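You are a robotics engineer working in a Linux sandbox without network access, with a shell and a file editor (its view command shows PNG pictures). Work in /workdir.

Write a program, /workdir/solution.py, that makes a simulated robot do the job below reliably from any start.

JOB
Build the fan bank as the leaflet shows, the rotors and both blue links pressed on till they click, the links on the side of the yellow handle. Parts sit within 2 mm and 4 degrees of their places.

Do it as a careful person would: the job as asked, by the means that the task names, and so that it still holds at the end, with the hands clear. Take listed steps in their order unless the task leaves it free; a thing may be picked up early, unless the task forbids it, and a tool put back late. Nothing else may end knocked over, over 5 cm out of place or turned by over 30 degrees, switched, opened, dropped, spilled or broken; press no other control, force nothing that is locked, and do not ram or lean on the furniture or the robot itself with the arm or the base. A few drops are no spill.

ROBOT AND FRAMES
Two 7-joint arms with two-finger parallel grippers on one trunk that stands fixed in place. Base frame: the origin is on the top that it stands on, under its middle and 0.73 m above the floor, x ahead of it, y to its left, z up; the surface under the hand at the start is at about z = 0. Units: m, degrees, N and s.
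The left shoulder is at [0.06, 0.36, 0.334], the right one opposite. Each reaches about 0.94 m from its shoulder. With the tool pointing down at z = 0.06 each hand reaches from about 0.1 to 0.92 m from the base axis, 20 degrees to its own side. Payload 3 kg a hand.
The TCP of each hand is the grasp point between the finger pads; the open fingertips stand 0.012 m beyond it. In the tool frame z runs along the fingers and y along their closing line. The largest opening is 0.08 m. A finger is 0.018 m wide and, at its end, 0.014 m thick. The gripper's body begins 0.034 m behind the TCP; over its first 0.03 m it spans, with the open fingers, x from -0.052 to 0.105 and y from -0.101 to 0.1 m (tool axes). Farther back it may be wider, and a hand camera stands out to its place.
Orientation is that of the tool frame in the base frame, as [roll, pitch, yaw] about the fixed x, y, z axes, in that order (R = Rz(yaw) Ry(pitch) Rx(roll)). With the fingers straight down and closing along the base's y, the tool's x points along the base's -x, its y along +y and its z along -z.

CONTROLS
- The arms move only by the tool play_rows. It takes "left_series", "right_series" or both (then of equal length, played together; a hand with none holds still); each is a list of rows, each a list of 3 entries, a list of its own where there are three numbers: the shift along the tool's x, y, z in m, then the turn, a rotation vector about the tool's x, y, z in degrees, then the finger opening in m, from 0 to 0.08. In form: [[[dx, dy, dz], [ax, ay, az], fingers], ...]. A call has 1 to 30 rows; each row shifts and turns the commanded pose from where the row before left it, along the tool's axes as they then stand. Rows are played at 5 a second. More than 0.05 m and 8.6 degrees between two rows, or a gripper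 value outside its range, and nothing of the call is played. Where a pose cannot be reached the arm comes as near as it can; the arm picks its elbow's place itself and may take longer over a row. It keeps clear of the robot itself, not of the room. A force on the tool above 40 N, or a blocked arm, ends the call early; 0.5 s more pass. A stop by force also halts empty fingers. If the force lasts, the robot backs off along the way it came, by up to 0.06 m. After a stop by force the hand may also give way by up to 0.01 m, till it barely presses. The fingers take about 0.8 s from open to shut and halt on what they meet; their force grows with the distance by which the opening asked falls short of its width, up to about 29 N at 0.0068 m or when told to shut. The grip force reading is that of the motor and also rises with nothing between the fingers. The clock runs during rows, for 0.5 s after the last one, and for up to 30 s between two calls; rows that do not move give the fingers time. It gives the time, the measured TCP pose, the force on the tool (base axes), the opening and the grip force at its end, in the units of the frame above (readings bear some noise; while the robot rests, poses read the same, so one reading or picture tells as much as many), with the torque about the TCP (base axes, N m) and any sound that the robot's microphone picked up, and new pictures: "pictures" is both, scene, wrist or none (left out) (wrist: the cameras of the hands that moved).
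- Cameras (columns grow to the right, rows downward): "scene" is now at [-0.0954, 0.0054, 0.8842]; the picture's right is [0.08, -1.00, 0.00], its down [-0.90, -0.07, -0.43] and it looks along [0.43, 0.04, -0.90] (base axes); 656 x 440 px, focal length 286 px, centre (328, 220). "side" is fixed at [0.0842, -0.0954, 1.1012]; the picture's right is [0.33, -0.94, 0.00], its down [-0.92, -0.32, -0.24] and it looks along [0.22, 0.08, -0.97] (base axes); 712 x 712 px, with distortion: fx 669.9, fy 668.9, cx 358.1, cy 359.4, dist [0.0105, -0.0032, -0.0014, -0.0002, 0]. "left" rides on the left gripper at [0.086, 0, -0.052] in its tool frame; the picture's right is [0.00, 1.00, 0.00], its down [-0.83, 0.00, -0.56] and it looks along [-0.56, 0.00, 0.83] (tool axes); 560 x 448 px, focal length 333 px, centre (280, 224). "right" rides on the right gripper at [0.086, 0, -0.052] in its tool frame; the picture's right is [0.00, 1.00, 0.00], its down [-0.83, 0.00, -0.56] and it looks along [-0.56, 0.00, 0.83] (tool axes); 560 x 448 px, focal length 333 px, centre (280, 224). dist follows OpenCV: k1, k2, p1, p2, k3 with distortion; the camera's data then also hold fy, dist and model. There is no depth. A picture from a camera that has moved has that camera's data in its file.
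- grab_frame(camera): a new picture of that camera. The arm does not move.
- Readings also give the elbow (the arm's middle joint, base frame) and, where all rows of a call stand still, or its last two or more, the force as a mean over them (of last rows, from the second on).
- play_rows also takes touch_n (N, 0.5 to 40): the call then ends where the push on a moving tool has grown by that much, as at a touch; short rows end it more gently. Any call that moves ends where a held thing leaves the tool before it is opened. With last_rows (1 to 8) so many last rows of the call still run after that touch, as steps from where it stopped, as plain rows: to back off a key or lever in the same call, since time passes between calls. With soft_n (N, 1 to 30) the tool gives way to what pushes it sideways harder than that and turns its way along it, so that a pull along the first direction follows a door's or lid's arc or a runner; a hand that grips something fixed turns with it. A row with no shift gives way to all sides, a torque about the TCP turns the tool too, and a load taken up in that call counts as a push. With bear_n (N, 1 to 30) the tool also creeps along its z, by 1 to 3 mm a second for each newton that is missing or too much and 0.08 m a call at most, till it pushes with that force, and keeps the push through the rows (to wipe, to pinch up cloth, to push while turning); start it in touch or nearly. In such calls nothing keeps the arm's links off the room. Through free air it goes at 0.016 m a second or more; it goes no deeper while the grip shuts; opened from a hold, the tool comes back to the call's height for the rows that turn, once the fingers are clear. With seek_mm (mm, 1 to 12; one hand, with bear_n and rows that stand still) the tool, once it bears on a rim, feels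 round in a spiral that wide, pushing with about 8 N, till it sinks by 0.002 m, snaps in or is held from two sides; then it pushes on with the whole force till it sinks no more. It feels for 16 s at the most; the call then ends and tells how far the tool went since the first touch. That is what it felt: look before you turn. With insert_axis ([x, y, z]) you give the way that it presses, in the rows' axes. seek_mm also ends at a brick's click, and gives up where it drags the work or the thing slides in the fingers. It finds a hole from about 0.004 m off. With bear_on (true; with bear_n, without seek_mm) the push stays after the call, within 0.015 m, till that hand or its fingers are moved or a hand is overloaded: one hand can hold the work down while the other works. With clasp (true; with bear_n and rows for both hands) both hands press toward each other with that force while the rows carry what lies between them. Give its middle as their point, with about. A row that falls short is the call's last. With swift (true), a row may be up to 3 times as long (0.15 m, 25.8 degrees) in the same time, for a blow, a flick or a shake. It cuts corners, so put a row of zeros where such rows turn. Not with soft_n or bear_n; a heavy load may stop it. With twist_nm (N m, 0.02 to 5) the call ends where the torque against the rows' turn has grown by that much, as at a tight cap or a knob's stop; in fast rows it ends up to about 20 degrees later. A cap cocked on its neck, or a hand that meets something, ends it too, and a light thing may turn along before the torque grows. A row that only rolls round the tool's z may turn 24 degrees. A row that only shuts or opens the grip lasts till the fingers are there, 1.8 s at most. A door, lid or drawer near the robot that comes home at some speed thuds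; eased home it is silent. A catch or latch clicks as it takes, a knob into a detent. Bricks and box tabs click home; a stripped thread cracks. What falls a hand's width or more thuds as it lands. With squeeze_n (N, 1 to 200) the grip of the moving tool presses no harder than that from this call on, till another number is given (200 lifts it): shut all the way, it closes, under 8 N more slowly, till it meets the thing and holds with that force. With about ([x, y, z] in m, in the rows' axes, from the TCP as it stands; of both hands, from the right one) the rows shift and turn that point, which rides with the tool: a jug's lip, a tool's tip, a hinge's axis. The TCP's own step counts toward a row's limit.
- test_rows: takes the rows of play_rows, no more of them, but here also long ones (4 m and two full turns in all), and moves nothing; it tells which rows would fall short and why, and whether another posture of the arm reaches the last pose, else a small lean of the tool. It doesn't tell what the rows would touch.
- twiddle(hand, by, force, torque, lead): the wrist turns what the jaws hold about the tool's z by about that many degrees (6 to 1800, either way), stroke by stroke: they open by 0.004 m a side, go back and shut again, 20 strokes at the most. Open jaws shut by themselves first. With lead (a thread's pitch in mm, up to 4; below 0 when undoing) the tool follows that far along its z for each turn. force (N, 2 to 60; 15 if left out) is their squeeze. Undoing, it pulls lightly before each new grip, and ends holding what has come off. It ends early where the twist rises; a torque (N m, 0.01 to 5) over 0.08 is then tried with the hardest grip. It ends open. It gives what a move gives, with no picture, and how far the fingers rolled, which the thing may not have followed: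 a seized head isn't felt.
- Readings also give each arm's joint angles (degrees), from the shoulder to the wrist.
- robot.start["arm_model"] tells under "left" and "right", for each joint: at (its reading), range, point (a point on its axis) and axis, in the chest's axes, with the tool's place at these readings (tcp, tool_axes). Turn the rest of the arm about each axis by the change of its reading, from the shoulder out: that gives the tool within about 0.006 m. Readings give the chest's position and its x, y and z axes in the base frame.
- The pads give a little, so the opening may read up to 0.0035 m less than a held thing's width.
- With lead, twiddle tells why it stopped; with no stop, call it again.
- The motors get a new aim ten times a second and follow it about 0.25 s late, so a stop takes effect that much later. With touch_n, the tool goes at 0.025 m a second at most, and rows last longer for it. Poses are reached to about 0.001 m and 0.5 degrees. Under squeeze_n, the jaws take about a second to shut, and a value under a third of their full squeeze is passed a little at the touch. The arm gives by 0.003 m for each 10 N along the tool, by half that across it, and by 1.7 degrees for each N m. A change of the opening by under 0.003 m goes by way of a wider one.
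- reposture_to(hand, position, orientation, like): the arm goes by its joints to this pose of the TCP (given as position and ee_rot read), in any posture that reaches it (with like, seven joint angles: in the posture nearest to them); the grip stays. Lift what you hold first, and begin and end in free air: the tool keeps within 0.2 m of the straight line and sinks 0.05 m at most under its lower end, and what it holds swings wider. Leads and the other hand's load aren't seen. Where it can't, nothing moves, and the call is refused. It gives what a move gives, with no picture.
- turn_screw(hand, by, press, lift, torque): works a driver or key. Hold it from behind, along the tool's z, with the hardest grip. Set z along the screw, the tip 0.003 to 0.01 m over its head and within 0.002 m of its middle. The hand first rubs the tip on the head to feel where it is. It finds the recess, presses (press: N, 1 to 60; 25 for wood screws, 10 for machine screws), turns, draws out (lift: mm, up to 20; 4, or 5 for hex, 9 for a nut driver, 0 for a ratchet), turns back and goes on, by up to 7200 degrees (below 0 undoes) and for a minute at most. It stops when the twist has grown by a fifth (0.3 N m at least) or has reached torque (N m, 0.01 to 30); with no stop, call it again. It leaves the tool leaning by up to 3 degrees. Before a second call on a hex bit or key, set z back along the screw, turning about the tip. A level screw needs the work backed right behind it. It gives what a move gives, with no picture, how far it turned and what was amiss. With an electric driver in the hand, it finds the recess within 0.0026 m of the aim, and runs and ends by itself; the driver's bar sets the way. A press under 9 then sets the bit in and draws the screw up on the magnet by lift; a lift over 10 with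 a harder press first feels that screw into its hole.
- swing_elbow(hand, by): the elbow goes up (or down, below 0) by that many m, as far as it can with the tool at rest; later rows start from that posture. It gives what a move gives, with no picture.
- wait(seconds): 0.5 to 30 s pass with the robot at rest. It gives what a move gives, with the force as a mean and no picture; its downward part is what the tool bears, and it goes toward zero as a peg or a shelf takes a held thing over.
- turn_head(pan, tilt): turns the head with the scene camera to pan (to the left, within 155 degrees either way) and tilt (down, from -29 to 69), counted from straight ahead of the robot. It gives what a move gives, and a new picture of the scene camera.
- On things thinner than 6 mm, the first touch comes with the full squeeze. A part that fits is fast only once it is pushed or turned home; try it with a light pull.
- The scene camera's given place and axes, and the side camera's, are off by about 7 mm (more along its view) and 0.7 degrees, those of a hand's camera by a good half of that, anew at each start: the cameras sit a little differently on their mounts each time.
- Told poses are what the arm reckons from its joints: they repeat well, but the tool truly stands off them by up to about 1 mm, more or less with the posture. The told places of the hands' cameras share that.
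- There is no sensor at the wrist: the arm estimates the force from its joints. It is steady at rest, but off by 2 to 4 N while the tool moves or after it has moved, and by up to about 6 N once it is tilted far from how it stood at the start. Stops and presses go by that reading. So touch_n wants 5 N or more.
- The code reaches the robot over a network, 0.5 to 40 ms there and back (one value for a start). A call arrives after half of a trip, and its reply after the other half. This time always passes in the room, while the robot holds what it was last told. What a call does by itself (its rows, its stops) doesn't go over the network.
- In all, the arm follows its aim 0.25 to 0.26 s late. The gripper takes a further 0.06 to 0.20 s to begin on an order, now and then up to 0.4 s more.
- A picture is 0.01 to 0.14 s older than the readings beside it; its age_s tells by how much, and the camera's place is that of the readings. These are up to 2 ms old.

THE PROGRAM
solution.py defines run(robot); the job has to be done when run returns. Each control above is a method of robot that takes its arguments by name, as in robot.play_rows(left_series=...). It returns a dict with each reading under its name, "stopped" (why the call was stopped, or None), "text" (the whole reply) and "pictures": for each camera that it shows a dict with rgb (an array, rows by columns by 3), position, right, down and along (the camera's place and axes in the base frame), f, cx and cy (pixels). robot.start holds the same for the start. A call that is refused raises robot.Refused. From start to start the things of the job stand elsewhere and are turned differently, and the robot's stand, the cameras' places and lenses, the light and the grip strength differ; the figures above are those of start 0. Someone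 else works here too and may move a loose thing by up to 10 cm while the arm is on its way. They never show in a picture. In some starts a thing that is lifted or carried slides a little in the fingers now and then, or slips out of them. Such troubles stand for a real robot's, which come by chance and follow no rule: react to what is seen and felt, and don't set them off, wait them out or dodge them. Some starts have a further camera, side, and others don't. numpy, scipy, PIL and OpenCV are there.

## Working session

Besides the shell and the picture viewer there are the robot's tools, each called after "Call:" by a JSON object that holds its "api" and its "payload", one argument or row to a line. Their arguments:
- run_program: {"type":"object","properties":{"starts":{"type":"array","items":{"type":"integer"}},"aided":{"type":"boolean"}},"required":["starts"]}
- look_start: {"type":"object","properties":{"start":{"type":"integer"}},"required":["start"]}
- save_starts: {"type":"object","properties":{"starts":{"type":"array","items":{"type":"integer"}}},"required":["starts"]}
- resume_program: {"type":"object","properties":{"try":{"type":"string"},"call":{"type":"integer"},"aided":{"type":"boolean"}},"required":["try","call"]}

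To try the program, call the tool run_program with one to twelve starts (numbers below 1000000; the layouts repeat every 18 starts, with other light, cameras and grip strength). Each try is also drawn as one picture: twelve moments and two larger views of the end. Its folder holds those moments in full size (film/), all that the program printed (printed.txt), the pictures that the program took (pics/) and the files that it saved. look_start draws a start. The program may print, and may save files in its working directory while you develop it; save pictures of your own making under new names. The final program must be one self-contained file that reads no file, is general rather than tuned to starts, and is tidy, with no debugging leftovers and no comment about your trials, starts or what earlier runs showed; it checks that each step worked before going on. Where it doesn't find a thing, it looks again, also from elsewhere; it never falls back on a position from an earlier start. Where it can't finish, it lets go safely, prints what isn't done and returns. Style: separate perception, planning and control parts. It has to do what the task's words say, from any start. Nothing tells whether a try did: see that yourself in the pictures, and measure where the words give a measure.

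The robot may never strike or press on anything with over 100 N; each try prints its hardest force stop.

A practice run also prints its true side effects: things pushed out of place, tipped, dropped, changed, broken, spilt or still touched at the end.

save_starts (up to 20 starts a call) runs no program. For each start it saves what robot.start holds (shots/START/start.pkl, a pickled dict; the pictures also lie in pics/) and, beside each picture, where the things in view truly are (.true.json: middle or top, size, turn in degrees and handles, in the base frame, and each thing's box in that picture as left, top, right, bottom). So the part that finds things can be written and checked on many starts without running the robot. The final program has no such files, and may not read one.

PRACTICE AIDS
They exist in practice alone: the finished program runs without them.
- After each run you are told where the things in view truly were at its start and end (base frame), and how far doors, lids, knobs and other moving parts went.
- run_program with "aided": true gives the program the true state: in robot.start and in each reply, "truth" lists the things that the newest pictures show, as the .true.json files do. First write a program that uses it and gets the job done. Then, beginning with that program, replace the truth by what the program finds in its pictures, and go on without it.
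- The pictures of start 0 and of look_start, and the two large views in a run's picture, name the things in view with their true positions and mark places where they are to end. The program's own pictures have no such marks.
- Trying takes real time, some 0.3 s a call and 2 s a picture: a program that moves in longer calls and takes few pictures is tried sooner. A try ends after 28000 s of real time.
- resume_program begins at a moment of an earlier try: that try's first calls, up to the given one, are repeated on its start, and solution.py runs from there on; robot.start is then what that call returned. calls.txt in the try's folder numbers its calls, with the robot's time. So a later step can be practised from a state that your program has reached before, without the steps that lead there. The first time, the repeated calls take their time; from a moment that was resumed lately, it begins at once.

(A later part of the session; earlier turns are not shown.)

```bash
cd /workdir && sed -n 150,275p runs/012_start3/log.txt | cut -c1-200
```

```text
[390 423s]   v66 measure link [ 460.4 -258.2   28.1] [-4.8 -0.4 89.8] d[-0.2  0.  -0.4] [-0.1 -1.6 -0.5] 0.77   TRUE [ 465. -260.   25.] y90.0 t0
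[395 428s]     sink to 58.0 F7 left -0.7 F [0.8 2.6 1.7]
[396 428s]   v67 measure link [ 460.  -259.6   26.9] [-8.6 -1.  90.7] d[-0.4 -1.5 -1.2] [ 0.7 -3.8  0.9] 0.72   TRUE [ 465. -260.   25.] y90.0 t0
[401 432s]     sink to 42.5 F7 left 0.3 F [-0.1  0.8  1.9]
[402 434s]     grasp True 24.8 39.3
[404 435s]   v68 hold d[0.3 0.  0.5] [-0.6 -0.9  0.2] 0.72
[408 439s]   v69 hold d[-0.  0. -0.] [ 0.4  0.  -0.5] 0.75
[408 439s]   v69 carrier d[ 0.1 -0.7 -0.5] [0.2 0.1 0. ] 0.81
[414 445s]     sink to 73.4 F7 left 1.8 F [-1.   3.7  7. ]
[415 445s]   v70 hold d[-0. -0.  0.] [ 0.1 -0.1 -0.2] 0.77
[415 445s]   v70 carrier d[ 0.2 -0.1  0.3] [ 0. -0. -0.] 0.80
[420 449s]     sink to 58.0 F7 left 16.2 F [0.7 1.3 1.5]
the link stopped 11 mm over its seat
[422 450s]   v71 hold d[ 0.3 -0.   0.5] [ 0.1 -1.   0.2] 0.85
[425 452s]   v72 hold d[-0.  -0.   0.1] [ 0.5 -0.8 -0. ] 0.86
[425 452s]   v72 carrier d[ 0.6  0.1 -0.3] [0.1 0.2 0.3] 0.81
[430 457s]     sink to 74.1 F7 left 0.5 F [-2.6  3.2  1.9]
[431 457s]   v73 hold d[ 0.   0.  -0.1] [-0.6  0.8  0.5] 0.83
[431 457s]   v73 carrier d[-0.1 -0.1 -0.3] [-0.   0.1  0. ] 0.79
[437 462s]     sink to 58.2 F7 left 11.6 F [-1.4  2.4  1.3]
the link stopped 6 mm over its seat
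[439 463s]   v74 hold d[-0.1 -0.   0.1] [ 0.2 -1.7 -0. ] 0.89
[442 465s]   v75 hold d[-0.2  0.   0. ] [-0.1 -1.6  0.1] 0.92
[442 465s]   v75 carrier d[ 0.2  0.1 -0.1] [ 0.1  0.2 -0. ] 0.79
[447 470s]     sink to 74.4 F7 left -0.1 F [-1.1  2.2  2. ]
[448 470s]   v76 hold d[-0.1  0.   0. ] [-0.2 -0.8  0.2] 0.81
[448 470s]   v76 carrier d[-0.1  0.  -0.1] [0.  0.1 0. ] 0.76
[452 474s]     sink to 58.7 F7 left 11.3 F [-1.6  2.   1.4]
the link stopped 6 mm over its seat
[454 475s]   v77 hold d[-0.1 -0.  -0. ] [ 0.1 -0.4 -0.1] 0.95
[458 479s]   v78 hold d[-0.  0.  0.] [-0.1 -0.4  0.1] 1.00
[464 489s]     sink to 39.0 F7 left 5.3 F [-1.1  0.8  2.7]
[469 494s] v79 stock L(461,-258,21/t0) L(488,-305,18/t89)
[469 494s] PLAN link [ 461.1 -258.5   22. ] [-0.  -0.  91.3] left cost 0.6 lean 9 open 37 seat [49 55  9 70  1 61 55]
[472 497s]   v80 measure link [ 460.8 -258.9   22. ] [-0.  -0.  91.4] d[-0.3 -0.3  0. ] [0.  0.  0.1] 0.90   TRUE [ 462. -260.   25.] y91.0 t0
[477 502s]     sink to 51.9 F7 left -0.1 F [-0.9  1.   0.9]
[478 502s]   v81 measure link [ 460.5 -259.1   21.9] [ 0. -0. 91.] d[-0.3 -0.2 -0. ] [-0.   0.  -0.4] 0.76   TRUE [ 462. -260.   25.] y91.0 t0
[483 507s]     sink to 37.8 F7 left -0.0 F [-0.4  3.  -0.3]
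[484 508s]     grasp True 25.2 39.3
[486 510s]   v82 hold d[-0.4 -0.  -0.4] [ 0.2  0.1 -0.1] 0.98
[490 514s]   v83 hold d[-0.1 -0.   0. ] [-0.5 -0.7  0.6] 0.92
[490 514s]   v83 carrier d[-0.2 -0.2 -0.2] [ 0.1  0.2 -0. ] 0.83
[495 519s]     sink to 72.9 F7 left -0.7 F [-3.   1.8  0.3]
[496 519s]   v84 hold d[-0.1 -0.  -0.1] [ 1.1  0.2 -0.5] 0.91
[496 519s]   v84 carrier d[-0.2 -0.1 -0.2] [-0.1  0.1 -0. ] 0.79
[501 524s]    ! play_rows heard: snap
[502 525s]     sink to 57.2 F7 left 5.6 F [-1.7  1.8  1. ]
[502 525s]     pressed link left 0.5 d[-0.4  0.2  0.5] [-0.  -0.   0.3]
[505 528s]   v85 carrier d[ 0.1  0.3 -0.3] [ 0.1 -0.1 -0. ] 0.82
[505 528s]   v85 measure link [258.2 -61.6  47. ] [ 0.  -0.  90.4] d[-0.7  0.2  0.6] [-0.2 -0.2  0.3] 0.79   TRUE [259. -62.  50.] y90.0 t0
[505 528s]   SEATED link 0
[510 534s] v86 stock L(489,-306,18/t90)
[510 534s] PLAN link [ 489.2 -306.1   18.5] [90.  -0.  93.4] left cost 2.7 lean 0 open 37 spot [59 68 -4 46  4 66 59]
[517 547s]   v87 measure link [ 489.5 -306.    18.5] [90.  -0.  91.5] d[ 0.3  0.  -0. ] [ 0.  -0.  -1.9] 0.67   TRUE [ 492. -307.   19.] y94.0 t90
[522 552s]     sink to 38.5 F7 left 0.0 F [-1.8  1.2  0.6]
[523 552s]   v88 measure link [ 488.2 -306.2   18.4] [90.  -0.  94.1] d[-1.3 -0.2 -0.1] [0.  0.  2.6] 0.75   TRUE [ 492. -307.   19.] y94.0 t90
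[528 557s]     sink to 27.1 F7 left 0.5 F [-1.5  0.5  0.7]
[529 558s]     grasp True 25.2 39.1
[531 560s]   v89 hold d[0.1 0.1 0.2] [-0.2  0.2  0.2] 0.94
[535 563s]   v90 hold d[-0.1  0.   0. ] [-0.1  0.4 -0.1] 0.95
[538 571s]     sink to 22.9 F7 left 5.2 F [-0.4  1.4  1.6]
[543 577s] v91 stock L(310,-304,18/t90)
[543 577s] PLAN link [ 310.3 -304.3   18.5] [90.  -0.  89.5] left cost 0.7 lean 45 open 37 stand [53 68 12 50 26 88 52]
[547 581s]   v92 measure link [ 310.6 -304.5   18.5] [90.   0.  89.5] d[ 0.3 -0.2 -0. ] [-0.  -0.   0.1] 0.92   TRUE [ 314. -305.   19.] y90.0 t90
[551 585s]     sink to 41.3 F7 left 0.7 F [-0.4  1.7  2.3]
[552 585s]   v93 measure link [ 310.6 -304.4   18.4] [90.   0.  90.1] d[-0.   0.1 -0.1] [0.  0.  0.5] 0.85   TRUE [ 314. -305.   19.] y90.0 t90
[557 590s]     sink to 30.0 F7 left -0.2 F [-1.7  2.3  1.5]
[558 591s]     grasp True 25.0 38.7
[560 593s]   v94 hold d[ 0.2 -0.   0.1] [-0.9  1.   0.5] 0.85
[565 598s]   v95 hold d[0.1 0.1 0.2] [ 0.2 -0.5 -0.1] 0.81
[565 598s]   v95 stand d[ 0.6  0.3 -0.4] [0.2 0.1 0.3] 0.86
[570 603s]     sink to 47.3 F7 left -0.7 F [-0.8  0.9  3.1]
[571 603s]   v96 hold d[0.  0.1 0.1] [ 1.  -0.4 -0.6] 0.84
[571 603s]   v96 stand d[ 0.1 -0.3 -0.6] [ 0. -0. -0.] 0.74
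[577 609s]     sink to 31.4 F7 left 4.4 F [-1.4  2.4  8.9]
[584 617s] v97 stock L(465,-260,20/t2)
[584 617s] PLAN link [ 465.7 -260.3   20.9] [  2.4  -0.3 -89.3] left cost 0.5 lean -2 open 37 seat [58 51 -1 78 -1 50 59]
[587 620s]   v98 measure link [ 464.5 -260.    22. ] [ -0.    0.  -89.4] d[-1.2  0.3  1.1] [ 0.3  2.4 -0.1] 0.85   TRUE [ 466. -261.   25.] y90.0 t0
[592 625s]     sink to 50.5 F7 left -0.3 F [-0.6  1.8  2.3]
[593 625s]   v99 measure link [ 463.9 -260.4   22. ] [  0.    0.  -89.4] d[-0.6 -0.4 -0. ] [ 0. -0.  0.] 0.72   TRUE [ 466. -261.   25.] y90.0 t0
[598 630s]     sink to 36.5 F7 left -0.2 F [-0.8  0.6  2. ]
[599 631s]     grasp True 25.2 38.7
[601 633s]   v100 hold d[-0.2  0.  -0.1] [ 0.1 -0.7 -0.2] 0.96
[605 638s]   v101 hold d[-0.1 -0.   0. ] [-0.1 -0.5  0.4] 0.95
[605 638s]   v101 carrier d[ 0.1  0.2 -0.6] [ 0.2  0.1 -0. ] 0.75
[610 642s]     sink to 71.2 F7 left 0.2 F [-2.8  0.8  0.3]
[611 642s]   v102 hold d[-0.1  0.   0. ] [ 0.5 -0.3 -0.5] 0.93
[611 642s]   v102 carrier d[ 0.2 -0.2 -0.1] [ 0.  -0.   0.1] 0.72
[616 647s]    ! play_rows heard: snap
[617 648s]     sink to 55.6 F7 left 6.1 F [-5.1  3.7  2.3]
[617 648s]     pressed link left 1.0 d[-1.   0.5  1. ] [-0.1 -0.5  0.3]
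[620 651s]   v103 carrier d[ 0.1  0.1 -0.1] [0.  0.1 0.1] 0.75
[620 651s]   v103 measure link [258.2  32.3  47. ] [ 0. -0. 91.] d[-0.7  0.4  0.5] [-0.2 -0.1  0.9] 0.79   TRUE [259.  32.  50.] y91.0 t0
[620 651s]   SEATED link 1
[624 655s]   v104 FIND carrier d[-0.3  0.1 -0.2] [ 0.1  0.3 -0. ] 0.83
[624 655s]   v104 carrier d[-0.  0. -0.] [0.  0.1 0. ] 0.83
[624 655s]   v104 measure housing [ 299.9 -109.2   46.3] [ 0.  -0.   0.2] d[-0.2 -0.3 -0.3] [-0.  -0.3  0.1] 0.84   TRUE [ 301. -109.   35.] y-90.0 t0
[624 655s]   SEATED housing 0
[624 655s]   v104 carrier d[-0.  0. -0.] [0.  0.1 0. ] 0.83
[624 655s]   v104 measure housing [300.2 -14.8  46.3] [ 0.  -0.   0.1] d[ 0.2  0.  -0.4] [-0.1 -0.3 -0. ] 0.88   TRUE [301. -15.  35.] y-180.0 t0
[624 655s]   SEATED housing 1
[624 655s]   v104 carrier d[-0.  0. -0.] [0.  0.1 0. ] 0.83
[624 655s]   v104 measure housing [299.7  79.1  47. ] [-0.1  0.   0.1] d[-0.1  0.   0.2] [-0.1 -0.3  0. ] 0.83   TRUE [300.  79.  35.] y-180.0 t0
[624 655s]   SEATED housing 2
[624 655s]   v104 carrier d[-0.  0. -0.] [0.  0.1 0. ] 0.83
[624 655s]   v104 measure rotor [ 300.  -109.3   45. ] [ 0.  -0.   0.1] d[-0.1 -0.4 -0.6] [-0.  -0.3  0. ] 0.92   TRUE [ 301. -109.   36.] y-60.0 t0
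[624 655s]   SEATED rotor 0
[624 655s]   v104 carrier d[-0.  0. -0.] [0.  0.1 0. ] 0.83
[624 655s]   v104 measure rotor [300.1 -14.8  45.3] [-0.  -0.   0.1] d[ 0.1  0.1 -0.4] [-0.1 -0.3 -0. ] 0.93   TRUE [301. -15.  36.] y-30.0 t0
[624 655s]   SEATED rotor 1
[624 655s]   v104 carrier d[-0.  0. -0.] [0.  0.1 0. ] 0.83
[624 655s]   v104 measure rotor [299.6  79.3  45.5] [-0.   0.   0.1] d[-0.2  0.2 -0.3] [-0.1 -0.3 -0. ] 0.94   TRUE [301.  78.  36.] y-90.0 t0
[624 655s]   SEATED rotor 2
[624 655s]   v104 carrier d[-0.  0. -0.] [0.  0.1 0. ] 0.83
[624 655s]   v104 measure link [258.3 -61.6  47. ] [ 0.  -0.  90.4] d[-0.5  0.3  0. ] [-0.1 -0.3  0.3] 0.64   TRUE [259. -62.  50.] y90.0 t0
[624 655s]   SEATED link 0
[624 655s]   v104 carrier d[-0.  0. -0.] [0.  0.1 0. ] 0.83
[624 655s]   v104 measure link [258.   32.2  47. ] [ 0.   0.  90.9] d[-0.6  0.2 -0. ] [-0.1 -0.3  0.8] 0.64   TRUE [259.  32.  50.] y91.0 t0
[624 655s]   SEATED link 1
The fan bank is built.
[627 661s] REAL 895s cpu 57s
```

```bash
cd /workdir && cat dev/p2_parts.py dev/p3_edges.py
```

```text
# ======================================================================================
# The kit and the bench. Measures are in mm, in each thing's own frame.
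# ======================================================================================

PITCH = 94.0                     # from one fan to the next
HOLE = 41.25                     # from a fan's middle to its corner holes, along x and y
SLOTS = (-PITCH, 0.0, PITCH)
HOLES = [(x, y) for x in (-HOLE, HOLE) for y in (-HOLE, HOLE)]
PINS = [(x, slot + y) for slot in SLOTS for x, y in HOLES]

# The board's frame lies in the middle of its top, with x away from the robot.
BOARD_TOP = 14.0
BOARD = Box((-150, 150), (-410, 410), (-BOARD_TOP, 0))
RAILS = [Box((28, 150), (y - 6, y + 6), (0, 9)) for y in (-85, 85)]
STANDS = [level(np.array([105, y, 8]) * MM, 90) for y in (-195, -245)]
STAND = Box((-13, 13), (-8, 8), (-8, 0))
CARRIER_ON_BOARD = Pose(np.array([-60, 0, 5]) * MM)
LEAFLET_ON_BOARD = Pose(np.array([175, 0, -BOARD_TOP]) * MM)
TABLE = Box((-430, 390), (-620, 620), (-100, -BOARD_TOP))
WALLS = [Box((390, 900), (-2000, 2000), (-500, 2000)), Box((-2000, 2000), (-1200, -620), (-500, 2000))]

# The leaflet's frame lies in the middle of its front foot, from which it leans back.
LEAFLET = Box((0, 170), (-210, 210), (0, 305), pose=Pose(R=turn(Y, 30)))

# The carrier's frame lies on its plate in the middle of the pins, with x toward its lip.
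CARRIER = [Box((-62, 54), (-152, 152), (-5, 0)), Box((39, 54), (-152, 152), (0, 15)),
           Box((-43.3, -39), (-138, 138), (0, 14.5))]

FINGER_REACH = 12.0              # of the fingertips beyond the tool's point
FINGER_HALF = 9.0


def tool_turn(yaw, lean=0.0):
    """The tool pointing down, leant about its closing line (above 0 lifts the camera) and turned about z."""
    return turn(Z, yaw) @ turn(Y, lean) @ np.diag([-1.0, 1.0, -1.0])


def grip_at(x, y, floor, yaw, lean):
    """The tool over the point x, y of a part, with the lowest edge of its fingertips at the height floor."""
    depth = FINGER_REACH * np.cos(np.radians(lean)) + FINGER_HALF * abs(np.sin(np.radians(lean)))
    return Pose(np.array([x, y, floor + depth]) * MM, tool_turn(yaw, lean))


class Kind:
    """One kind of loose part.

    boxes is its bulk. The fingers meet it over the point grip, down to the height given third, where it is
    width wide, and come at it with that opening. grip_yaws are the tool's turns that hold it, and turns those
    about its own z that leave it the same. seats are its places on the carrier, the last entry mm of the way
    to them are guided by pins or a hub, and clicks tells whether it snaps in there.
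    """

    def __init__(self, name, boxes, grip, width, opening, grip_yaws, turns, seats, entry, clicks):
        self.name, self.boxes, self.grip, self.grip_yaws, self.turns = name, boxes, grip, grip_yaws, turns
        self.width, self.opening, self.entry, self.clicks = width * MM, opening * MM, entry * MM, clicks
        self.seats = [level(np.array(seat[:3]) * MM, seat[3]) for seat in seats]
        self.radius = 0.7 * np.linalg.norm(self.points()[:, :2], axis=1).max() / MM

    def points(self):
        return np.vstack([box.corners() for box in self.boxes])


ALL_ROUND = tuple(range(0, 360, 30))

# Its frame lies on the plate in the middle of the holes, with x away from the handle.
FILTER = Kind("dust filter", [Box((-48, 48), (-144, 144), (-3, 0)), Box((-60, -48), (-25, 25), (-3, 15))],
              grip=(-54, 0, 2.5), width=50, opening=64, grip_yaws=(0, 180), turns=(0,),
              seats=[(0, 0, 3, 0)], entry=14.5, clicks=False)

# Its frame lies in the middle of its top. It is held by the hub.
HOUSING = Kind("housing", [Box((-46, 46), (-46, 46), (-25, 0))],
               grip=(0, 0, -19.5), width=24, opening=37, grip_yaws=ALL_ROUND, turns=(0, 90, 180, 270),
               seats=[(0, slot, 28, 0) for slot in SLOTS], entry=11.5, clicks=False)

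# Its frame lies in the middle of its label.
ROTOR = Kind("rotor", [Box((-16, 16), (-16, 16), (-20, 0))]
             + [Box((-38, 38), (-17, 17), (-20, -8), pose=level((0, 0, 0), yaw)) for yaw in range(0, 180, 45)],
             grip=(0, 0, -6.8), width=32, opening=45, grip_yaws=ALL_ROUND, turns=ALL_ROUND,
             seats=[(0, slot, 27, 0) for slot in SLOTS], entry=21, clicks=True)

# Its frame lies between the roots of its pins, with x along their row and z away from their tips.
LINK_PIN = 5.75
LINK = Kind("link", [Box((-13, 13), (-4.5, 4.5), (0, 13)), Box((-7.4, 7.4), (-1.6, 1.6), (-7, 0))],
            grip=(0, 0, 2.5), width=26, opening=37, grip_yaws=(90, 270), turns=(0, 180),
            seats=[(-HOLE, y, 28, 90) for y in (-PITCH / 2, PITCH / 2)], entry=7, clicks=True)

KINDS = (FILTER, HOUSING, ROTOR, LINK)


class Part:
    """A part as last seen."""

    def __init__(self, kind, pose):
        self.kind, self.pose = kind, pose

    def boxes(self):
        return [box.at(self.pose) for box in self.kind.boxes]

    def is_like(self, other):
        """Whether both are sightings of the same part."""
        return self.kind is other.kind and self.pose.gap_to(other.pose)[0] < min(0.6 * self.kind.width, 0.02)

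    def shift_to(self, pose):
        """How far the part's body moves at most on going to a pose in which it would look as in this one."""
        points = self.kind.boxes[0].corners()
        turns = [heading(pose.R.T @ self.pose.R[:, 0])] if self.kind is ROTOR else self.kind.turns
        return min(np.linalg.norm(pose(level((0, 0, 0), yaw)(points)) - self.pose(points), axis=1).max()
                   for yaw in turns)


class Bench:
    """What is known of the bench: where its fixtures and the loose parts are, and which seats are filled."""

    def __init__(self, board, leaflet_on_board):
        self.leaflet_on_board = flattened(leaflet_on_board, -BOARD_TOP * MM)
        self.board = flattened(board, BOARD_TOP * MM)
        self.carrier = self.board @ CARRIER_ON_BOARD
        self.loose = []
        self.fitted = []             # the kind and the index of each filled seat

    def note_carrier(self, pose):
        self.carrier = flattened(pose, self.carrier.p[2])

    @property
    def leaflet(self):
        return self.board @ self.leaflet_on_board

    def seat(self, kind, index):
        return self.carrier @ kind.seats[index]

    def open_seats(self, kind):
        return [index for index in range(len(kind.seats)) if (kind, index) not in self.fitted]

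    def loose_of(self, kind):
        return [part for part in self.loose if part.kind is kind]

    def fitted_parts(self):
        return [Part(kind, self.seat(kind, index)) for kind, index in self.fitted]

    def large_things(self):
        return [box.at(self.board) for box in WALLS] + [LEAFLET.at(self.leaflet)]

    def fixtures(self):
        on_board = (TABLE, BOARD, *RAILS, *(STAND.at(stand) for stand in STANDS))
        return [box.at(self.board) for box in on_board] + [box.at(self.carrier) for box in CARRIER]

    def small_things(self, but=None, within=None):
        """All that lies on the table, but for one part and any round part whose middle is near a point."""
        boxes = self.fixtures()
        for part in self.loose + self.fitted_parts():
            around = (within is not None and part.kind in (HOUSING, ROTOR)
                      and np.linalg.norm((part.pose.p - within)[:2]) < 0.02)
            if part is not but and not around:
                boxes += part.boxes()
        return Obstacles(boxes)

    def floors_near(self, point, radius):
        """The heights of what a part with that radius in mm may rest on at this point."""
        things = Obstacles(self.fixtures() + [box for part in self.fitted_parts() for box in part.boxes()])
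        heights = np.arange(70) * MM
        probes = point * [1, 1, 0] + np.vstack([np.zeros(3), circle(radius, 0, n=8)])
        inside = things.distance(probes[:, None] + heights[:, None] * Z) < 0.5 * MM
        return np.unique((inside * heights).max(1))
# ======================================================================================
# Perception: pictures, and fitting the edges of a model to them
# ======================================================================================

CHANNELS = {
    "r": lambda r, g, b: r,
    "g": lambda r, g, b: g,
    "b": lambda r, g, b: b,
    "light": lambda r, g, b: (r + g + b) / 3,
    "white": lambda r, g, b: np.minimum(r, b),
    "red": lambda r, g, b: r - 0.7 * g - 0.3 * b,
    "blue": lambda r, g, b: b - np.maximum(r, g),
    "yellow": lambda r, g, b: (r + g) / 2 - b,
    "gold": lambda r, g, b: np.minimum(r, 1.25 * g) - 1.5 * b,
    "pink": lambda r, g, b: (r + b) / 2 - g,
    "teal": lambda r, g, b: g - r,
}

# The first and last hue in degrees, and the least saturation.
COLOURS = {"teal": (155, 202, 0.22), "blue": (207, 250, 0.33), "pale blue": (209, 250, 0.13),
           "yellow": (40, 65, 0.55), "pale yellow": (43, 65, 0.33), "red": (345, 381, 0.45)}

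# The share of a model's visible outlines that a picture must bear out: to find the thing, to confirm it where
# it was put, and to follow it where it has just been seen.
GOOD_SHARE, FAIR_SHARE, WEAK_SHARE = 0.55, 0.45, 0.33


class View:
    """One picture with the pose of its camera and the bodies that block its sight."""

    def __init__(self, picture, camera=None, blockers=()):
        self.rgb = np.asarray(picture["rgb"])
        self.camera = camera or told_camera(picture)
        self.focal = np.array([picture["f"], picture.get("fy", picture["f"])], float)
        self.centre = np.array([picture["cx"], picture["cy"]], float) - 0.5
        self.dist = np.array(picture.get("dist", np.zeros(5)), float)
        self.blockers = list(blockers)
        self._channels = {}

    def blocked_by(self, blockers):
        """The same view with more bodies in its way, each a pose and a solid."""
        view = copy.copy(self)
        view.blockers = self.blockers + blockers
        return view

    def within(self, frame):
        """The same view for poses that are given in this frame."""
        view, back = copy.copy(self), frame.inv()
        view.camera, view.blockers = back @ self.camera, [(back @ pose, solid) for pose, solid in self.blockers]
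        return view

    def channel(self, name):
        if name not in self._channels:
            mixed = CHANNELS[name](*cv2.split(self.rgb.astype(np.float32)))
            self._channels[name] = cv2.GaussianBlur(mixed, (0, 0), 0.7)
        return self._channels[name]

    def mask(self, colour):
        first, last, least = COLOURS[colour]
        smooth = cv2.GaussianBlur(self.rgb.astype(np.float32) / 255, (0, 0), 0.8)
        hue, saturation, value = cv2.split(cv2.cvtColor(smooth, cv2.COLOR_RGB2HSV))
        return ((hue - first) % 360 < last - first) & (saturation > least) & (value > 0.1)

    def depth(self, points):
        return self.camera.inv()(points)[..., 2]

    def project(self, points, camera=None):
        local = (camera or self.camera).inv()(points)
        depth = np.maximum(local[..., 2], 1e-3)
        x, y = local[..., 0] / depth, local[..., 1] / depth
        if self.dist.any():
            k1, k2, p1, p2, k3 = self.dist
            r2 = np.minimum(x * x + y * y, 2.0)
            gain = 1 + r2 * (k1 + r2 * (k2 + r2 * k3))
            x, y = (x * gain + 2 * p1 * x * y + p2 * (r2 + 2 * x * x),
                    y * gain + 2 * p2 * x * y + p1 * (r2 + 2 * y * y))
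        return np.stack([x, y], -1) * self.focal + self.centre

    def rays(self, pixels):
        K = np.array([[self.focal[0], 0, self.centre[0]], [0, self.focal[1], self.centre[1]], [0, 0, 1]])
        flat = cv2.undistortPoints(np.asarray(pixels, float).reshape(-1, 1, 2), K, self.dist)[:, 0]
        return unit(np.c_[flat, np.ones(len(flat))] @ self.camera.R.T)

    def on_plane(self, pixels, z):
        rays = self.rays(pixels)
        return self.camera.p + rays * ((z - self.camera.p[2]) / np.minimum(rays[:, 2:], -1e-3))

    def sees(self, points, border=3.0):
        pixels = self.project(points)
        seen = np.all((pixels > border) & (pixels < np.array(self.rgb.shape[1::-1]) - 1 - border), 1)
        for pose, solid in self.blockers:
            back = pose.inv()
            seen &= ~solid.hides(back(self.camera.p), back(points), 1.0 * MM)
        return seen

    def sample(self, channel, pixels):
        return ndimage.map_coordinates(self.channel(channel), [pixels[..., 1], pixels[..., 0]],
                                       order=1, mode="nearest")


def told_camera(picture):
    axes = np.stack([picture["right"], picture["down"], picture["along"]], 1)
    return Pose(picture["position"], Rotation.from_matrix(axes).as_matrix())


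class Outline:
    """The outline of a convex cloud of model points, along which a colour channel steps.

    sign is 1 where the channel is higher inside and -1 where it is lower; with no channel, any step counts.
    keep picks the stretches that can be trusted; behind lists solids of the same part that may hide it.
    """

    def __init__(self, vertices, channel=None, sign=1, keep=None, behind=(), spacing=3.0):
        self.vertices, self.channel, self.sign = vertices, channel, sign
        self.keep, self.behind, self.spacing = keep, behind, spacing

    def at(self, pose):
        """The same outline in a frame in which its part has this pose."""
        behind = [Solid(pose(solid.vertices)) for solid in self.behind]
        keep = self.keep and (lambda points: self.keep(pose.inv()(points)))
        return Outline(pose(self.vertices), self.channel, self.sign, keep, behind, self.spacing)

    def unsigned(self):
        return Outline(self.vertices, None, 1, self.keep, self.behind, self.spacing)

    def hidden_by(self, solids):
        return Outline(self.vertices, self.channel, self.sign, self.keep, [*self.behind, *solids], self.spacing)

    def trace(self, view, pose):
        """Visible points of the outline, in the part's frame, with their outward normals in the picture."""
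        world = pose(self.vertices)
        if view.depth(world).min() < 0.005:
            return np.zeros((0, 3)), np.zeros((0, 2))
        pixels = view.project(world)
        ring = cv2.convexHull(pixels.astype(np.float32), returnPoints=False)[:, 0]
        after = np.roll(ring, -1)
        sides = pixels[after] - pixels[ring]
        ends = np.r_[0, np.cumsum(np.linalg.norm(sides, axis=1))]
        count = int(np.clip(ends[-1] / self.spacing, 12, 300))
        at = (np.arange(count) + 0.5) * ends[-1] / count
        k = np.clip(np.searchsorted(ends, at) - 1, 0, len(ring) - 1)
        share = ((at - ends[k]) / np.maximum(ends[k + 1] - ends[k], 1e-9))[:, None]
        points = self.vertices[ring[k]] * (1 - share) + self.vertices[after[k]] * share
        normals = unit(sides[k][:, ::-1] * [1, -1])
        eye = pose.inv()(view.camera.p)
        seen = view.sees(pose(points))
        for solid in self.behind:
            seen &= ~solid.hides(eye, points, 0.5 * MM)
        if self.keep:
            seen &= self.keep(points)
        return points[seen], normals[seen]


def find_steps(view, outline, pixels, normals, reach):
    """Offset along each normal to the outline's colour step within reach, and how steep that step is."""
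    offsets = np.arange(-reach - 1.5, reach + 1.51, 0.5)
    lines = pixels[:, None] + normals[:, None] * offsets[:, None]
    across = normals[:, None, ::-1] * [1, -1]

    def fall(channel):
        profile = sum(view.sample(channel, lines + side * across) for side in (-0.7, 0, 0.7)) / 3
        return (profile[:, :-4] - profile[:, 4:]) / 2

    slope = outline.sign * fall(outline.channel) if outline.channel else np.sqrt(sum(fall(c) ** 2 for c in "rgb") / 3)
    offsets = offsets[2:-2]
    inner = slope[:, 1:-1]
    peaks = np.where((inner >= slope[:, :-2]) & (inner >= slope[:, 2:]), inner, 0)
    best = (np.sqrt(np.maximum(peaks, 0)) / (1 + (offsets[1:-1] / reach) ** 2)).argmax(1)
    rows = np.arange(len(best))
    a, b, c = (slope[rows, best + i] for i in range(3))
    fine = np.clip(0.5 * (a - c) / np.minimum(a - 2 * b + c, -1e-6), -0.5, 0.5)
    return offsets[best + 1] + 0.5 * fine, peaks[rows, best]


class Matches:
    """Points of a model's outlines, each with the place in a picture where its edge was found."""

    def __init__(self, view, outlines, pose, reach):
        self.view = view
        parts = [(np.zeros((0, 3)), np.zeros((0, 2)), np.zeros((0, 2)), np.zeros(0))]
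        for outline in outlines:
            points, normals = outline.trace(view, pose)
            if len(points):
                pixels = view.project(pose(points))
                offset, steepness = find_steps(view, outline, pixels, normals, reach)
                parts.append((points, normals, pixels + normals * offset[:, None],
                              np.clip((steepness - 1.5) / 4.0, 0, 1)))
        self.points, self.normals, self.found, self.weights = map(np.concatenate, zip(*parts))

    def misses(self, pose, camera=None):
        """By how many pixels each point misses its edge."""
        return dot(self.view.project(pose(self.points), camera) - self.found, self.normals)


class Fit:
    """A model's pose with the share of its visible outlines that the picture bears out, to about slack pixels."""

    def __init__(self, view, outlines, pose, slack=1.1):
        matches = Matches(view, outlines, pose, round(1.6 * slack))
        self.pose = pose
        self.support = np.sqrt(matches.weights) * np.exp(-(matches.misses(pose) / slack) ** 2)
        self.share = self.support.sum() / max(len(self.support), 40)
        self.good = self.share > GOOD_SHARE


def spread(shift, height, tilt, yaw):
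    """How far a guess may be off: sideways and up in mm, in tilt and yaw in degrees."""
    return np.r_[np.array([shift, shift, height]) * MM, np.radians([tilt, tilt, yaw])]


def robust_step(misses, weights, drift, doubt, reach):
    """The change of the unknowns that brings misses(change) near zero, leaving out stray edges.

    drift is how far the unknowns have come from their guess, and doubt how far that guess may be off.
    """
    count = len(doubt)
    base = misses(np.zeros(count))
    J = np.stack([(misses(1e-5 * e) - base) / 1e-5 for e in np.eye(count)], 1)
    prior, step = np.diag(1 / doubt ** 2), np.zeros(count)
    for cut in np.array([1.5, 1.0, 0.7, 0.6]) * reach:
        trust = weights * np.maximum(1 - ((base + J @ step) / cut) ** 2, 0) ** 2
        step = -np.linalg.solve(J.T @ (J * trust[:, None]) + prior, J.T @ (trust * base) + prior @ drift)
    return step


def fit_model(view, outlines, guess, doubt, reaches=(8, 5, 3, 2, 2), start=None):
    """Pull a model's outlines onto the picture's edges, looking for them so many pixels away in each round."""
    pose = start or guess
    for reach in reaches:
        matches = Matches(view, outlines, pose, reach)
        pose = pose.nudged(robust_step(lambda step: matches.misses(pose.nudged(step)), matches.weights,
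                                       guess.step_to(pose), doubt, reach))
    return Fit(view, outlines, pose)


def best_fit(view, outlines, guesses, doubt):
    """Fit from many guesses, going on with the better ones after each stage."""
    field = [(guess, None) for guess in guesses]
    for reaches in ((10, 6), (5, 3), (3, 2, 2)):
        field = [(guess, fit_model(view, outlines, guess, doubt, reaches, fit and fit.pose)) for guess, fit in field]
        field = sorted(field, key=lambda entry: -entry[1].share)[:max(3, len(field) // 3)]
    return field[0][1]
```

```bash
cd /workdir && cat dev/p4_find.py
```

```text
# ======================================================================================
# Perception: what the things look like
# ======================================================================================

def patches(mask):
    """The middles and the areas in pixels of a mask's patches."""
    _, _, stats, middles = cv2.connectedComponentsWithStats(mask.astype(np.uint8), connectivity=4)
    return middles[1:], stats[1:, cv2.CC_STAT_AREA]


def by_colour(colour, least, most):
    """A finder of the pixels amid patches of that colour, full or pale, with an area between these in square mm."""
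    def find(view, _table):
        found = []
        for shade in (colour, "pale " + colour):
            pixels, areas = patches(view.mask(shade))
            for pixel, area in zip(pixels[areas > 15], areas[areas > 15]):
                scale = view.depth(view.on_plane([pixel], 0.025)[0]) / view.focal[0] / MM
                if least < area * scale ** 2 < most and all(np.hypot(*(pixel - p)) * scale > 4 for p in found):
                    found.append(pixel)
        return found[:8]
    return find


def by_ring(channel, radius, height, cell, least):
    """A finder of the pixels amid level rings at about that height, across which the channel rises outward.

    It looks at the table from straight above, in cells that many mm wide, and lets the edges vote.
    """
    cells = round(radius / cell)
    span = np.arange(-cells - 4, cells + 5)
    across = np.stack(np.meshgrid(span, span, indexing="ij"), -1)
    ring = np.exp(-((np.linalg.norm(across, axis=-1) - radius / cell) / 1.5) ** 2)
    kernel = np.float32(unit(across) * (ring / ring.sum())[..., None])

    def find(view, table):
        xs, ys = np.meshgrid(*(np.arange(*bounds, cell) for bounds in table.bounds[:2]), indexing="ij")
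        grid = table.pose(np.stack([xs, ys, np.full(xs.shape, height - BOARD_TOP)], -1) * MM)
        pixels = np.float32(view.project(grid))
        flat = cv2.remap(view.channel(channel), pixels, None, cv2.INTER_LINEAR, borderMode=cv2.BORDER_REPLICATE)
        slope = np.stack(np.gradient(cv2.GaussianBlur(flat, (0, 0), 1.0)), -1)
        slope /= np.linalg.norm(slope, axis=-1, keepdims=True) + 3.0
        votes = sum(cv2.filter2D(slope[..., k], -1, kernel[..., k]) for k in (0, 1))
        peaks = (votes > least) & (votes == ndimage.maximum_filter(votes, 2 * cells))
        return pixels[peaks][np.argsort(-votes[peaks])[:8]]
    return find


class Look:
    """How a kind of part shows in pictures.

    The finder gives pixels where its point mark may be. It may rest in any of the attitudes, turned by any of the
    yaws; doubt tells how far such a guess may be off. solids are the bodies with which it hides other things.
    held are its outlines about the point where it is gripped. In the fingers anything may be behind it, so only
    those in the steady channels keep their sign there.
    """

    def __init__(self, kind, outlines, solids, finder, mark, yaws, doubt, steady=(), attitudes=(np.eye(3),)):
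        self.outlines, self.solids, self.pivot = outlines, solids, Pose(np.array(kind.grip) * MM)
        self.held = [(outline if outline.channel in steady else outline.unsigned()).at(self.pivot.inv())
                     for outline in outlines]
        self.finder, self.mark = finder, np.array(mark) * MM
        self.yaws, self.doubt, self.attitudes = yaws, doubt, attitudes


def filter_look():
    plate, handle = Solid(FILTER.boxes[0].corners()), Solid(bevelled(FILTER.boxes[1], 0.9))
    outlines = [Outline(plate.vertices, "g", -1, behind=[handle], spacing=6),
                Outline(handle.vertices, "yellow", 1, behind=[Solid(plate.vertices + 2 * MM * X)], spacing=4)]
    outlines += [Outline(circle(2.5, 0, at), "light", -1, behind=[handle], spacing=1.5) for at in PINS]
    return Look(FILTER, outlines, [plate, handle], by_colour("yellow", 200, 2500), (-54, 0, 8),
                range(0, 360, 15), spread(6, 3, 2, 8), steady=("yellow",))


def housing_look():
    body = np.vstack([lathe([(3, 0), (3, -25)], (x, y), 16) for x in (-43, 43) for y in (-43, 43)])
    outlines = [Outline(body, "white", 1, keep=lambda points: points[:, 2] > -0.5 * MM),
                Outline(body, spacing=5, keep=lambda points: points[:, 2] <= -0.5 * MM),
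                Outline(circle(43.75, 0, n=72), "white", -1),
                Outline(lathe([(12, -21), (12, -13), (9.7, -10)], n=36), "red", 1)]
    outlines += [Outline(circle(2.15, 0, at), "white", -1, spacing=1.5) for at in HOLES]
    return Look(HOUSING, outlines, [Solid(HOUSING.points())], by_ring("white", 43.75, 35, 2.0, 0.27), (0, 0, 0),
                range(0, 90, 15), spread(5, 6, 8, 10), steady=("red",))


def rotor_look():
    outlines = [Outline(circle(11.15, 0, n=48), "pink", -1, spacing=1.5),
                Outline(lathe([(15.2, 0), (16, -0.8)], n=48))]
    solids = [Solid(lathe([(16, 0), (16, -20)])), Solid(lathe([(42, -8), (42, -20)]))]
    return Look(ROTOR, outlines, solids, by_ring("pink", 11.15, 32, 1.2, 0.36), (0, 0, 0), (0,),
                spread(5, 1.5, 2, 0.01), steady=("pink",))


def link_look():
    body = Solid(bevelled(LINK.boxes[0], 0.8))
    pins = [Solid(lathe([(1.5, 0), (1.5, -4.5), (0.6, -6.7)], (x, 0), 12)) for x in (-LINK_PIN, LINK_PIN)]
    outlines = [Outline(body.vertices, "blue", 1, behind=pins, spacing=1.5)]
    outlines += [Outline(pin.vertices, "gold", 1, behind=[body], spacing=1.5) for pin in pins]
    return Look(LINK, outlines, [Solid(LINK.points())], by_colour("blue", 60, 750), (0, 0, 6.5), range(0, 360, 30),
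                spread(3, 0.6, 1.5, 15), attitudes=(np.eye(3), turn(X, 90), turn(X, 180), turn(Y, 90)))


LOOKS = {FILTER: filter_look(), HOUSING: housing_look(), ROTOR: rotor_look(), LINK: link_look()}

BOARD_OUTLINES = [Outline(corners(*BOARD.bounds[:2], (0,)), "teal", 1)]
LEAFLET_OUTLINES = [Outline(LEAFLET.pose(corners((0,), *LEAFLET.bounds[1:])), "white", 1)]
PIN_OUTLINES = [Outline(lathe([(1.9, 0), (1.9, 11.5), (1.05, 14.5)], at, 16), "red", 1, spacing=2,
                        keep=lambda points: points[:, 2] > 3.5 * MM) for at in PINS]
PLATE_OUTLINE = Outline(corners((-61.7, 54), (-151.2, 151.2), (-2.4, 0)), "teal", -1, spacing=8,
                        keep=lambda points: points[:, 0] < 40 * MM)
STAND_OUTLINES = [Outline(corners((x - 2, x + 2), (-8, 8), (-8, 0)), "teal", -1, spacing=2) for x in (-11, 0, 11)]
NEAR_SLACK = 2.4                 # pixels by which the rounded edges of a held part may be off
LEAFLET_SOLID = Solid(LEAFLET.corners())
LIP_SOLID = Solid(corners((49, 54), (-152, 152), (0, 11)))
SOCKET_SOLID = Solid(corners((-9, 9), (-2.5, 2.5), (-9, -1.2)))      # hides the pins of a link in its seat


def blockers_of(*parts):
    return [(part.pose, solid) for part in parts for solid in LOOKS[part.kind].solids]


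def finger_blockers(tool, opening):
    half = opening / MM / 2
    return [(tool, Solid(np.vstack([corners((-9.5, 9.5), (side * (half - 1), side * (half + 15)), (-7, 12)),
                                    corners((-11, 11), (side * (half + 10), side * (half + 28)), (-37,))])))
            for side in (-1, 1)]


# ======================================================================================
# Perception: finding and measuring the things
# ======================================================================================

def find_bench(view):
    """The board and the leaflet behind it in a picture of the whole table, or None."""
    teal = ndimage.binary_opening(view.mask("teal"), iterations=2)
    if teal.sum() < 500:
        return None
    points = view.on_plane(np.argwhere(teal)[:, ::-1], BOARD_TOP * MM)
    (x, y), (width, height), yaw = cv2.minAreaRect(np.float32(points[:, :2]))
    rough = level((x, y, BOARD_TOP * MM), wrap(yaw + 90 * (width > height), 180))
    sideways = [Pose(y * MM * Y) for y in range(-120, 121, 20)]
    board = best_fit(view, BOARD_OUTLINES, [rough @ shift for shift in sideways], spread(30, 10, 0.7, 3))
    guesses = [board.pose @ LEAFLET_ON_BOARD @ shift.shifted(x * MM * X) for x in (0, 30) for shift in sideways]
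    leaflet = best_fit(view, LEAFLET_OUTLINES, guesses, spread(20, 2, 0.5, 5))
    if min(board.share, leaflet.share) < 0.4:
        return None
    return Bench(board.pose, board.pose.inv() @ leaflet.pose)


def find_pins(view, carrier):
    """The carrier's pose by its pins, from a guess that may be some centimetres off, or None."""
    middles, areas = patches(view.mask("red"))
    middles = middles[(areas > 8) & (areas < 900)]
    pins = carrier(np.c_[PINS, np.full(len(PINS), 7)] * MM)
    expected = view.project(pins)[view.sees(pins)]
    shifts = (middles[:, None] - expected).reshape(-1, 2)
    shifts = shifts[np.linalg.norm(shifts, axis=1) < 60]
    if len(shifts) == 0:
        return None
    apart = np.linalg.norm(shifts[:, None, None] + expected[:, None] - middles, axis=-1).min(2)
    shifts = shifts[np.argsort(np.minimum(apart, 10).sum(1))[:6]] / view.focal * view.depth(carrier.p)
    fit = best_fit(view, PIN_OUTLINES, [carrier.shifted(view.camera.R[:, :2] @ shift) for shift in shifts],
                   spread(15, 15, 2, 3))
    return fit.pose if fit.good else None


def calibrate(sightings, carrier):
    """A correction to a hand camera's mount and the carrier's pose, from views of the pins and their pose in each."""
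    matches = [Matches(view, PIN_OUTLINES, pose, 2) for view, pose in sightings]
    weights = np.concatenate([match.weights for match in matches])
    doubt = np.r_[spread(30, 0.03, 0.02, 0.1), spread(1, 1, 0.2, 0.2)]
    found = np.zeros(12)

    def misses(step):
        pose, mount = carrier.nudged((found + step)[:6]), Pose().nudged((found + step)[6:])
        return np.concatenate([match.misses(pose, match.view.camera @ mount) for match in matches])

    for reach in (200, 40, 10, 6, 6):
        found += robust_step(misses, weights, found, doubt, reach)
    return Pose().nudged(found[6:]), carrier.nudged(found[:6])


def resting_guesses(view, pixel, kind, floors):
    """The poses in which a part rests on one of the floors and shows its mark at the pixel."""
    look = LOOKS[kind]
    for floor, attitude, yaw in itertools.product(floors, look.attitudes, look.yaws):
        R = turn(Z, yaw) @ attitude
        height = floor - ((kind.points() - look.mark) @ R[2]).min()
        yield Pose(view.on_plane([pixel], height)[0] - R @ look.mark, R)


def seated_guesses(view, pixel, kind, bench):
    """The poses in which a part is in a seat, wholly or partly, and shows its mark near the pixel."""
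    poses = [bench.seat(kind, index).raised(share * kind.entry)
             for index in range(len(kind.seats)) for share in (0, 0.25, 0.5)]
    marks = [pose(LOOKS[kind].mark) for pose in poses]
    return [pose for pose, mark in zip(poses, marks) if np.linalg.norm(view.on_plane([pixel], mark[2]) - mark) < 0.01]


def spot(view, kind, bench):
    """The parts of one kind that a picture shows on the table, other than those that are fitted."""
    look, parts = LOOKS[kind], []
    table = TABLE.at(bench.board)
    view = view.blocked_by([(bench.leaflet, LEAFLET_SOLID)])
    for pixel in look.finder(view, table):
        point = view.on_plane([pixel], 0.025)
        if Obstacles([table]).distance(point)[0] < 0.03 and view.sees(point)[0]:
            guesses = list(resting_guesses(view, pixel, kind, bench.floors_near(point[0], kind.radius)))
            fit = refine(view, kind, bench, guesses + seated_guesses(view, pixel, kind, bench))
            part = Part(kind, fit.pose)
            if fit.good and not any(part.is_like(other) for other in parts + bench.fitted_parts()):
                parts.append(part)
    return parts


def take_stock(view, bench, kinds):
    """Bring the list of loose parts of these kinds up to date with a picture."""
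    for kind in kinds:
        if bench.open_seats(kind):
            seen = spot(view, kind, bench)
            gone = [part for part in bench.loose_of(kind) if any(part.is_like(other) for other in seen)
                    or view.sees(part.pose(kind.points()), border=10).all()]
            bench.loose = [part for part in bench.loose if part not in gone] + seen


def at_rest(pose, kind, bench):
    """The nearest pose in which a part lies level and, if it is about there, with its pins or its body on a floor."""
    up = pose.R[2]
    axis = np.abs(up).argmax()
    R = Rotation.align_vectors([Z], [np.sign(up[axis]) * pose.R[:, axis]])[0].as_matrix() @ pose.R
    heights = [floor - (points @ R[2]).min() for floor in bench.floors_near(pose.p, kind.radius)
               for points in (kind.points(), kind.boxes[0].corners())]
    return Pose((*pose.p[:2], max((z for z in heights if abs(z - pose.p[2]) < 2.5 * MM), default=pose.p[2])), R)


def refine(view, kind, bench, guesses):
    """The best fit of a part from these guesses; one that has it lie at rest is preferred."""
    look = LOOKS[kind]
    if kind is LINK and not bench.open_seats(HOUSING):
        view = view.blocked_by([(bench.carrier @ seat, SOCKET_SOLID) for seat in LINK.seats])
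    free = best_fit(view, look.outlines, guesses, look.doubt)
    if free.share > 0.4:
        doubt = np.minimum(look.doubt, spread(5, 0.15, 0.15, 15))
        resting = fit_model(view, look.outlines, at_rest(free.pose, kind, bench), doubt, (5, 3, 2, 2))
        if resting.share > free.share - 0.12:
            return resting
    return free


def measure(view, part, bench, least=GOOD_SHARE):
    """The pose of a part that lies about where it was last seen, or None."""
    fit = refine(view, part.kind, bench, [part.pose] + [part.pose.shifted(shift) for shift in circle(4, 0, n=6)])
    return fit.pose if fit.share > least else None


def measure_hold(view, tool, load):
    """The pose of a held part in the tool's frame, or None. It may have slid down the pads or turned on them."""
    look = LOOKS[load.kind]
    pads = Pose(R=turn(Y, np.degrees(np.arctan2(-tool.R[2, 0], -tool.R[2, 2]))))      # its z leads down along them
    view, guess = view.within(tool @ pads), pads.inv() @ load.pose @ look.pivot
    doubt = 0.15 * np.r_[MM, MM, MM, np.full(3, 1 / load.kind.radius)]
    fit = Fit(view, look.held, fit_model(view, look.held, guess, doubt, (10, 6, 5, 3, 3, 2, 2)).pose, NEAR_SLACK)
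    moved = guess.gap_to(fit.pose)[0] > 0.8 * MM
    if moved or fit.share < 0.7:
        slides = [guess.nudged(np.r_[z * MM * Z, np.radians(angle) * Y])
                  for z in (-2, 0, 2, 4, 6, 8) for angle in (0, -5, 5, -12, 12)]
        slid = Fit(view, look.held, best_fit(view, look.held, slides, doubt * [2, 1, 8, 2, 3, 4]).pose, NEAR_SLACK)
        gain = slid.share - fit.share - 1.5e-4 * load.kind.radius * guess.gap_to(slid.pose)[1]
        if gain > (-0.04 if moved else 0.12) and slid.support.sum() > 0.9 * fit.support.sum():
            fit = slid
    return pads @ fit.pose @ look.pivot.inv() if fit.good else None


def carrier_outlines(fitted):
    """The outlines of the carrier's plate, its free pins and the housings on it, with these seats filled."""
    bodies = {key: [Solid(key[0].seats[key[1]](solid.vertices)) for solid in LOOKS[key[0]].solids] for key in fitted}

    def others(*but):
        return [LIP_SOLID] + [solid for key, solids in bodies.items() if key not in but for solid in solids]

    outlines = [PLATE_OUTLINE.hidden_by(others()[1:])]
    outlines += [pin.hidden_by(others((FILTER, 0))) for k, pin in enumerate(PIN_OUTLINES)
                 if (HOUSING, k // len(HOLES)) not in fitted]
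    outlines += [outline.at(HOUSING.seats[index]).hidden_by(others((HOUSING, index), (FILTER, 0)))
                 for kind, index in fitted if kind is HOUSING for outline in LOOKS[HOUSING].outlines]
    return outlines


def measure_carrier(view, fitted, guess, doubt):
    """The carrier's pose where it is about as guessed, or None where too little of it shows."""
    fit = fit_model(view, carrier_outlines(fitted), guess, doubt, (6, 4, 3, 2, 2))
    return fit.pose if fit.good else None


def find_carrier(view, fitted, guess):
    """The carrier's pose, though it may have been shifted by some centimetres, or None."""
    outlines, doubt = carrier_outlines(fitted), spread(4, 1, 0.3, 2)
    fit = fit_model(view, outlines, guess, doubt, (6, 4, 3, 2, 2))
    if fit.share < 0.7:
        steps = np.arange(-112, 113, 14) * MM
        guesses = [guess @ level((x, y, 0), yaw) for x in steps for y in steps for yaw in (-12, 0, 12)]
        plates = [fit_model(view, [PLATE_OUTLINE], guess, spread(10, 0.1, 0.1, 8), (14, 6)) for guess in guesses]
        plates = [plate.pose for plate in sorted(plates, key=lambda plate: -plate.support.sum())[:12]]
        nearby = [guess.shifted(shift) for radius in (5, 10) for shift in circle(radius, 0, n=radius + 1)]
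        fit = max(fit, best_fit(view, outlines, plates + nearby, doubt), key=lambda one: one.good * one.support.sum())
    return fit.pose if fit.good else None


def measure_stand(view, guess, doubt):
    fit = fit_model(view, STAND_OUTLINES, guess, doubt, (6, 4, 3, 2, 2))
    return fit.pose if fit.good else None


def is_seated(view, bench, kind, index, carrier):
    """Whether a picture shows a part of that kind in its seat on the carrier, which is about where it is said."""
    fitted = [key for key in bench.fitted if key != (kind, index)]
    carrier = measure_carrier(view, fitted + [(kind, index)], carrier, spread(1, 0.7, 0.2, 0.4)) or carrier
    over = [Part(other, carrier @ other.seats[k]) for other, k in fitted if KINDS.index(other) >= KINDS.index(kind)]
    seated = Part(kind, carrier @ kind.seats[index])
    pose = measure(view.blocked_by(blockers_of(*over)), seated, bench, FAIR_SHARE)
    return pose is not None and seated.shift_to(pose) < 2.2 * MM
```

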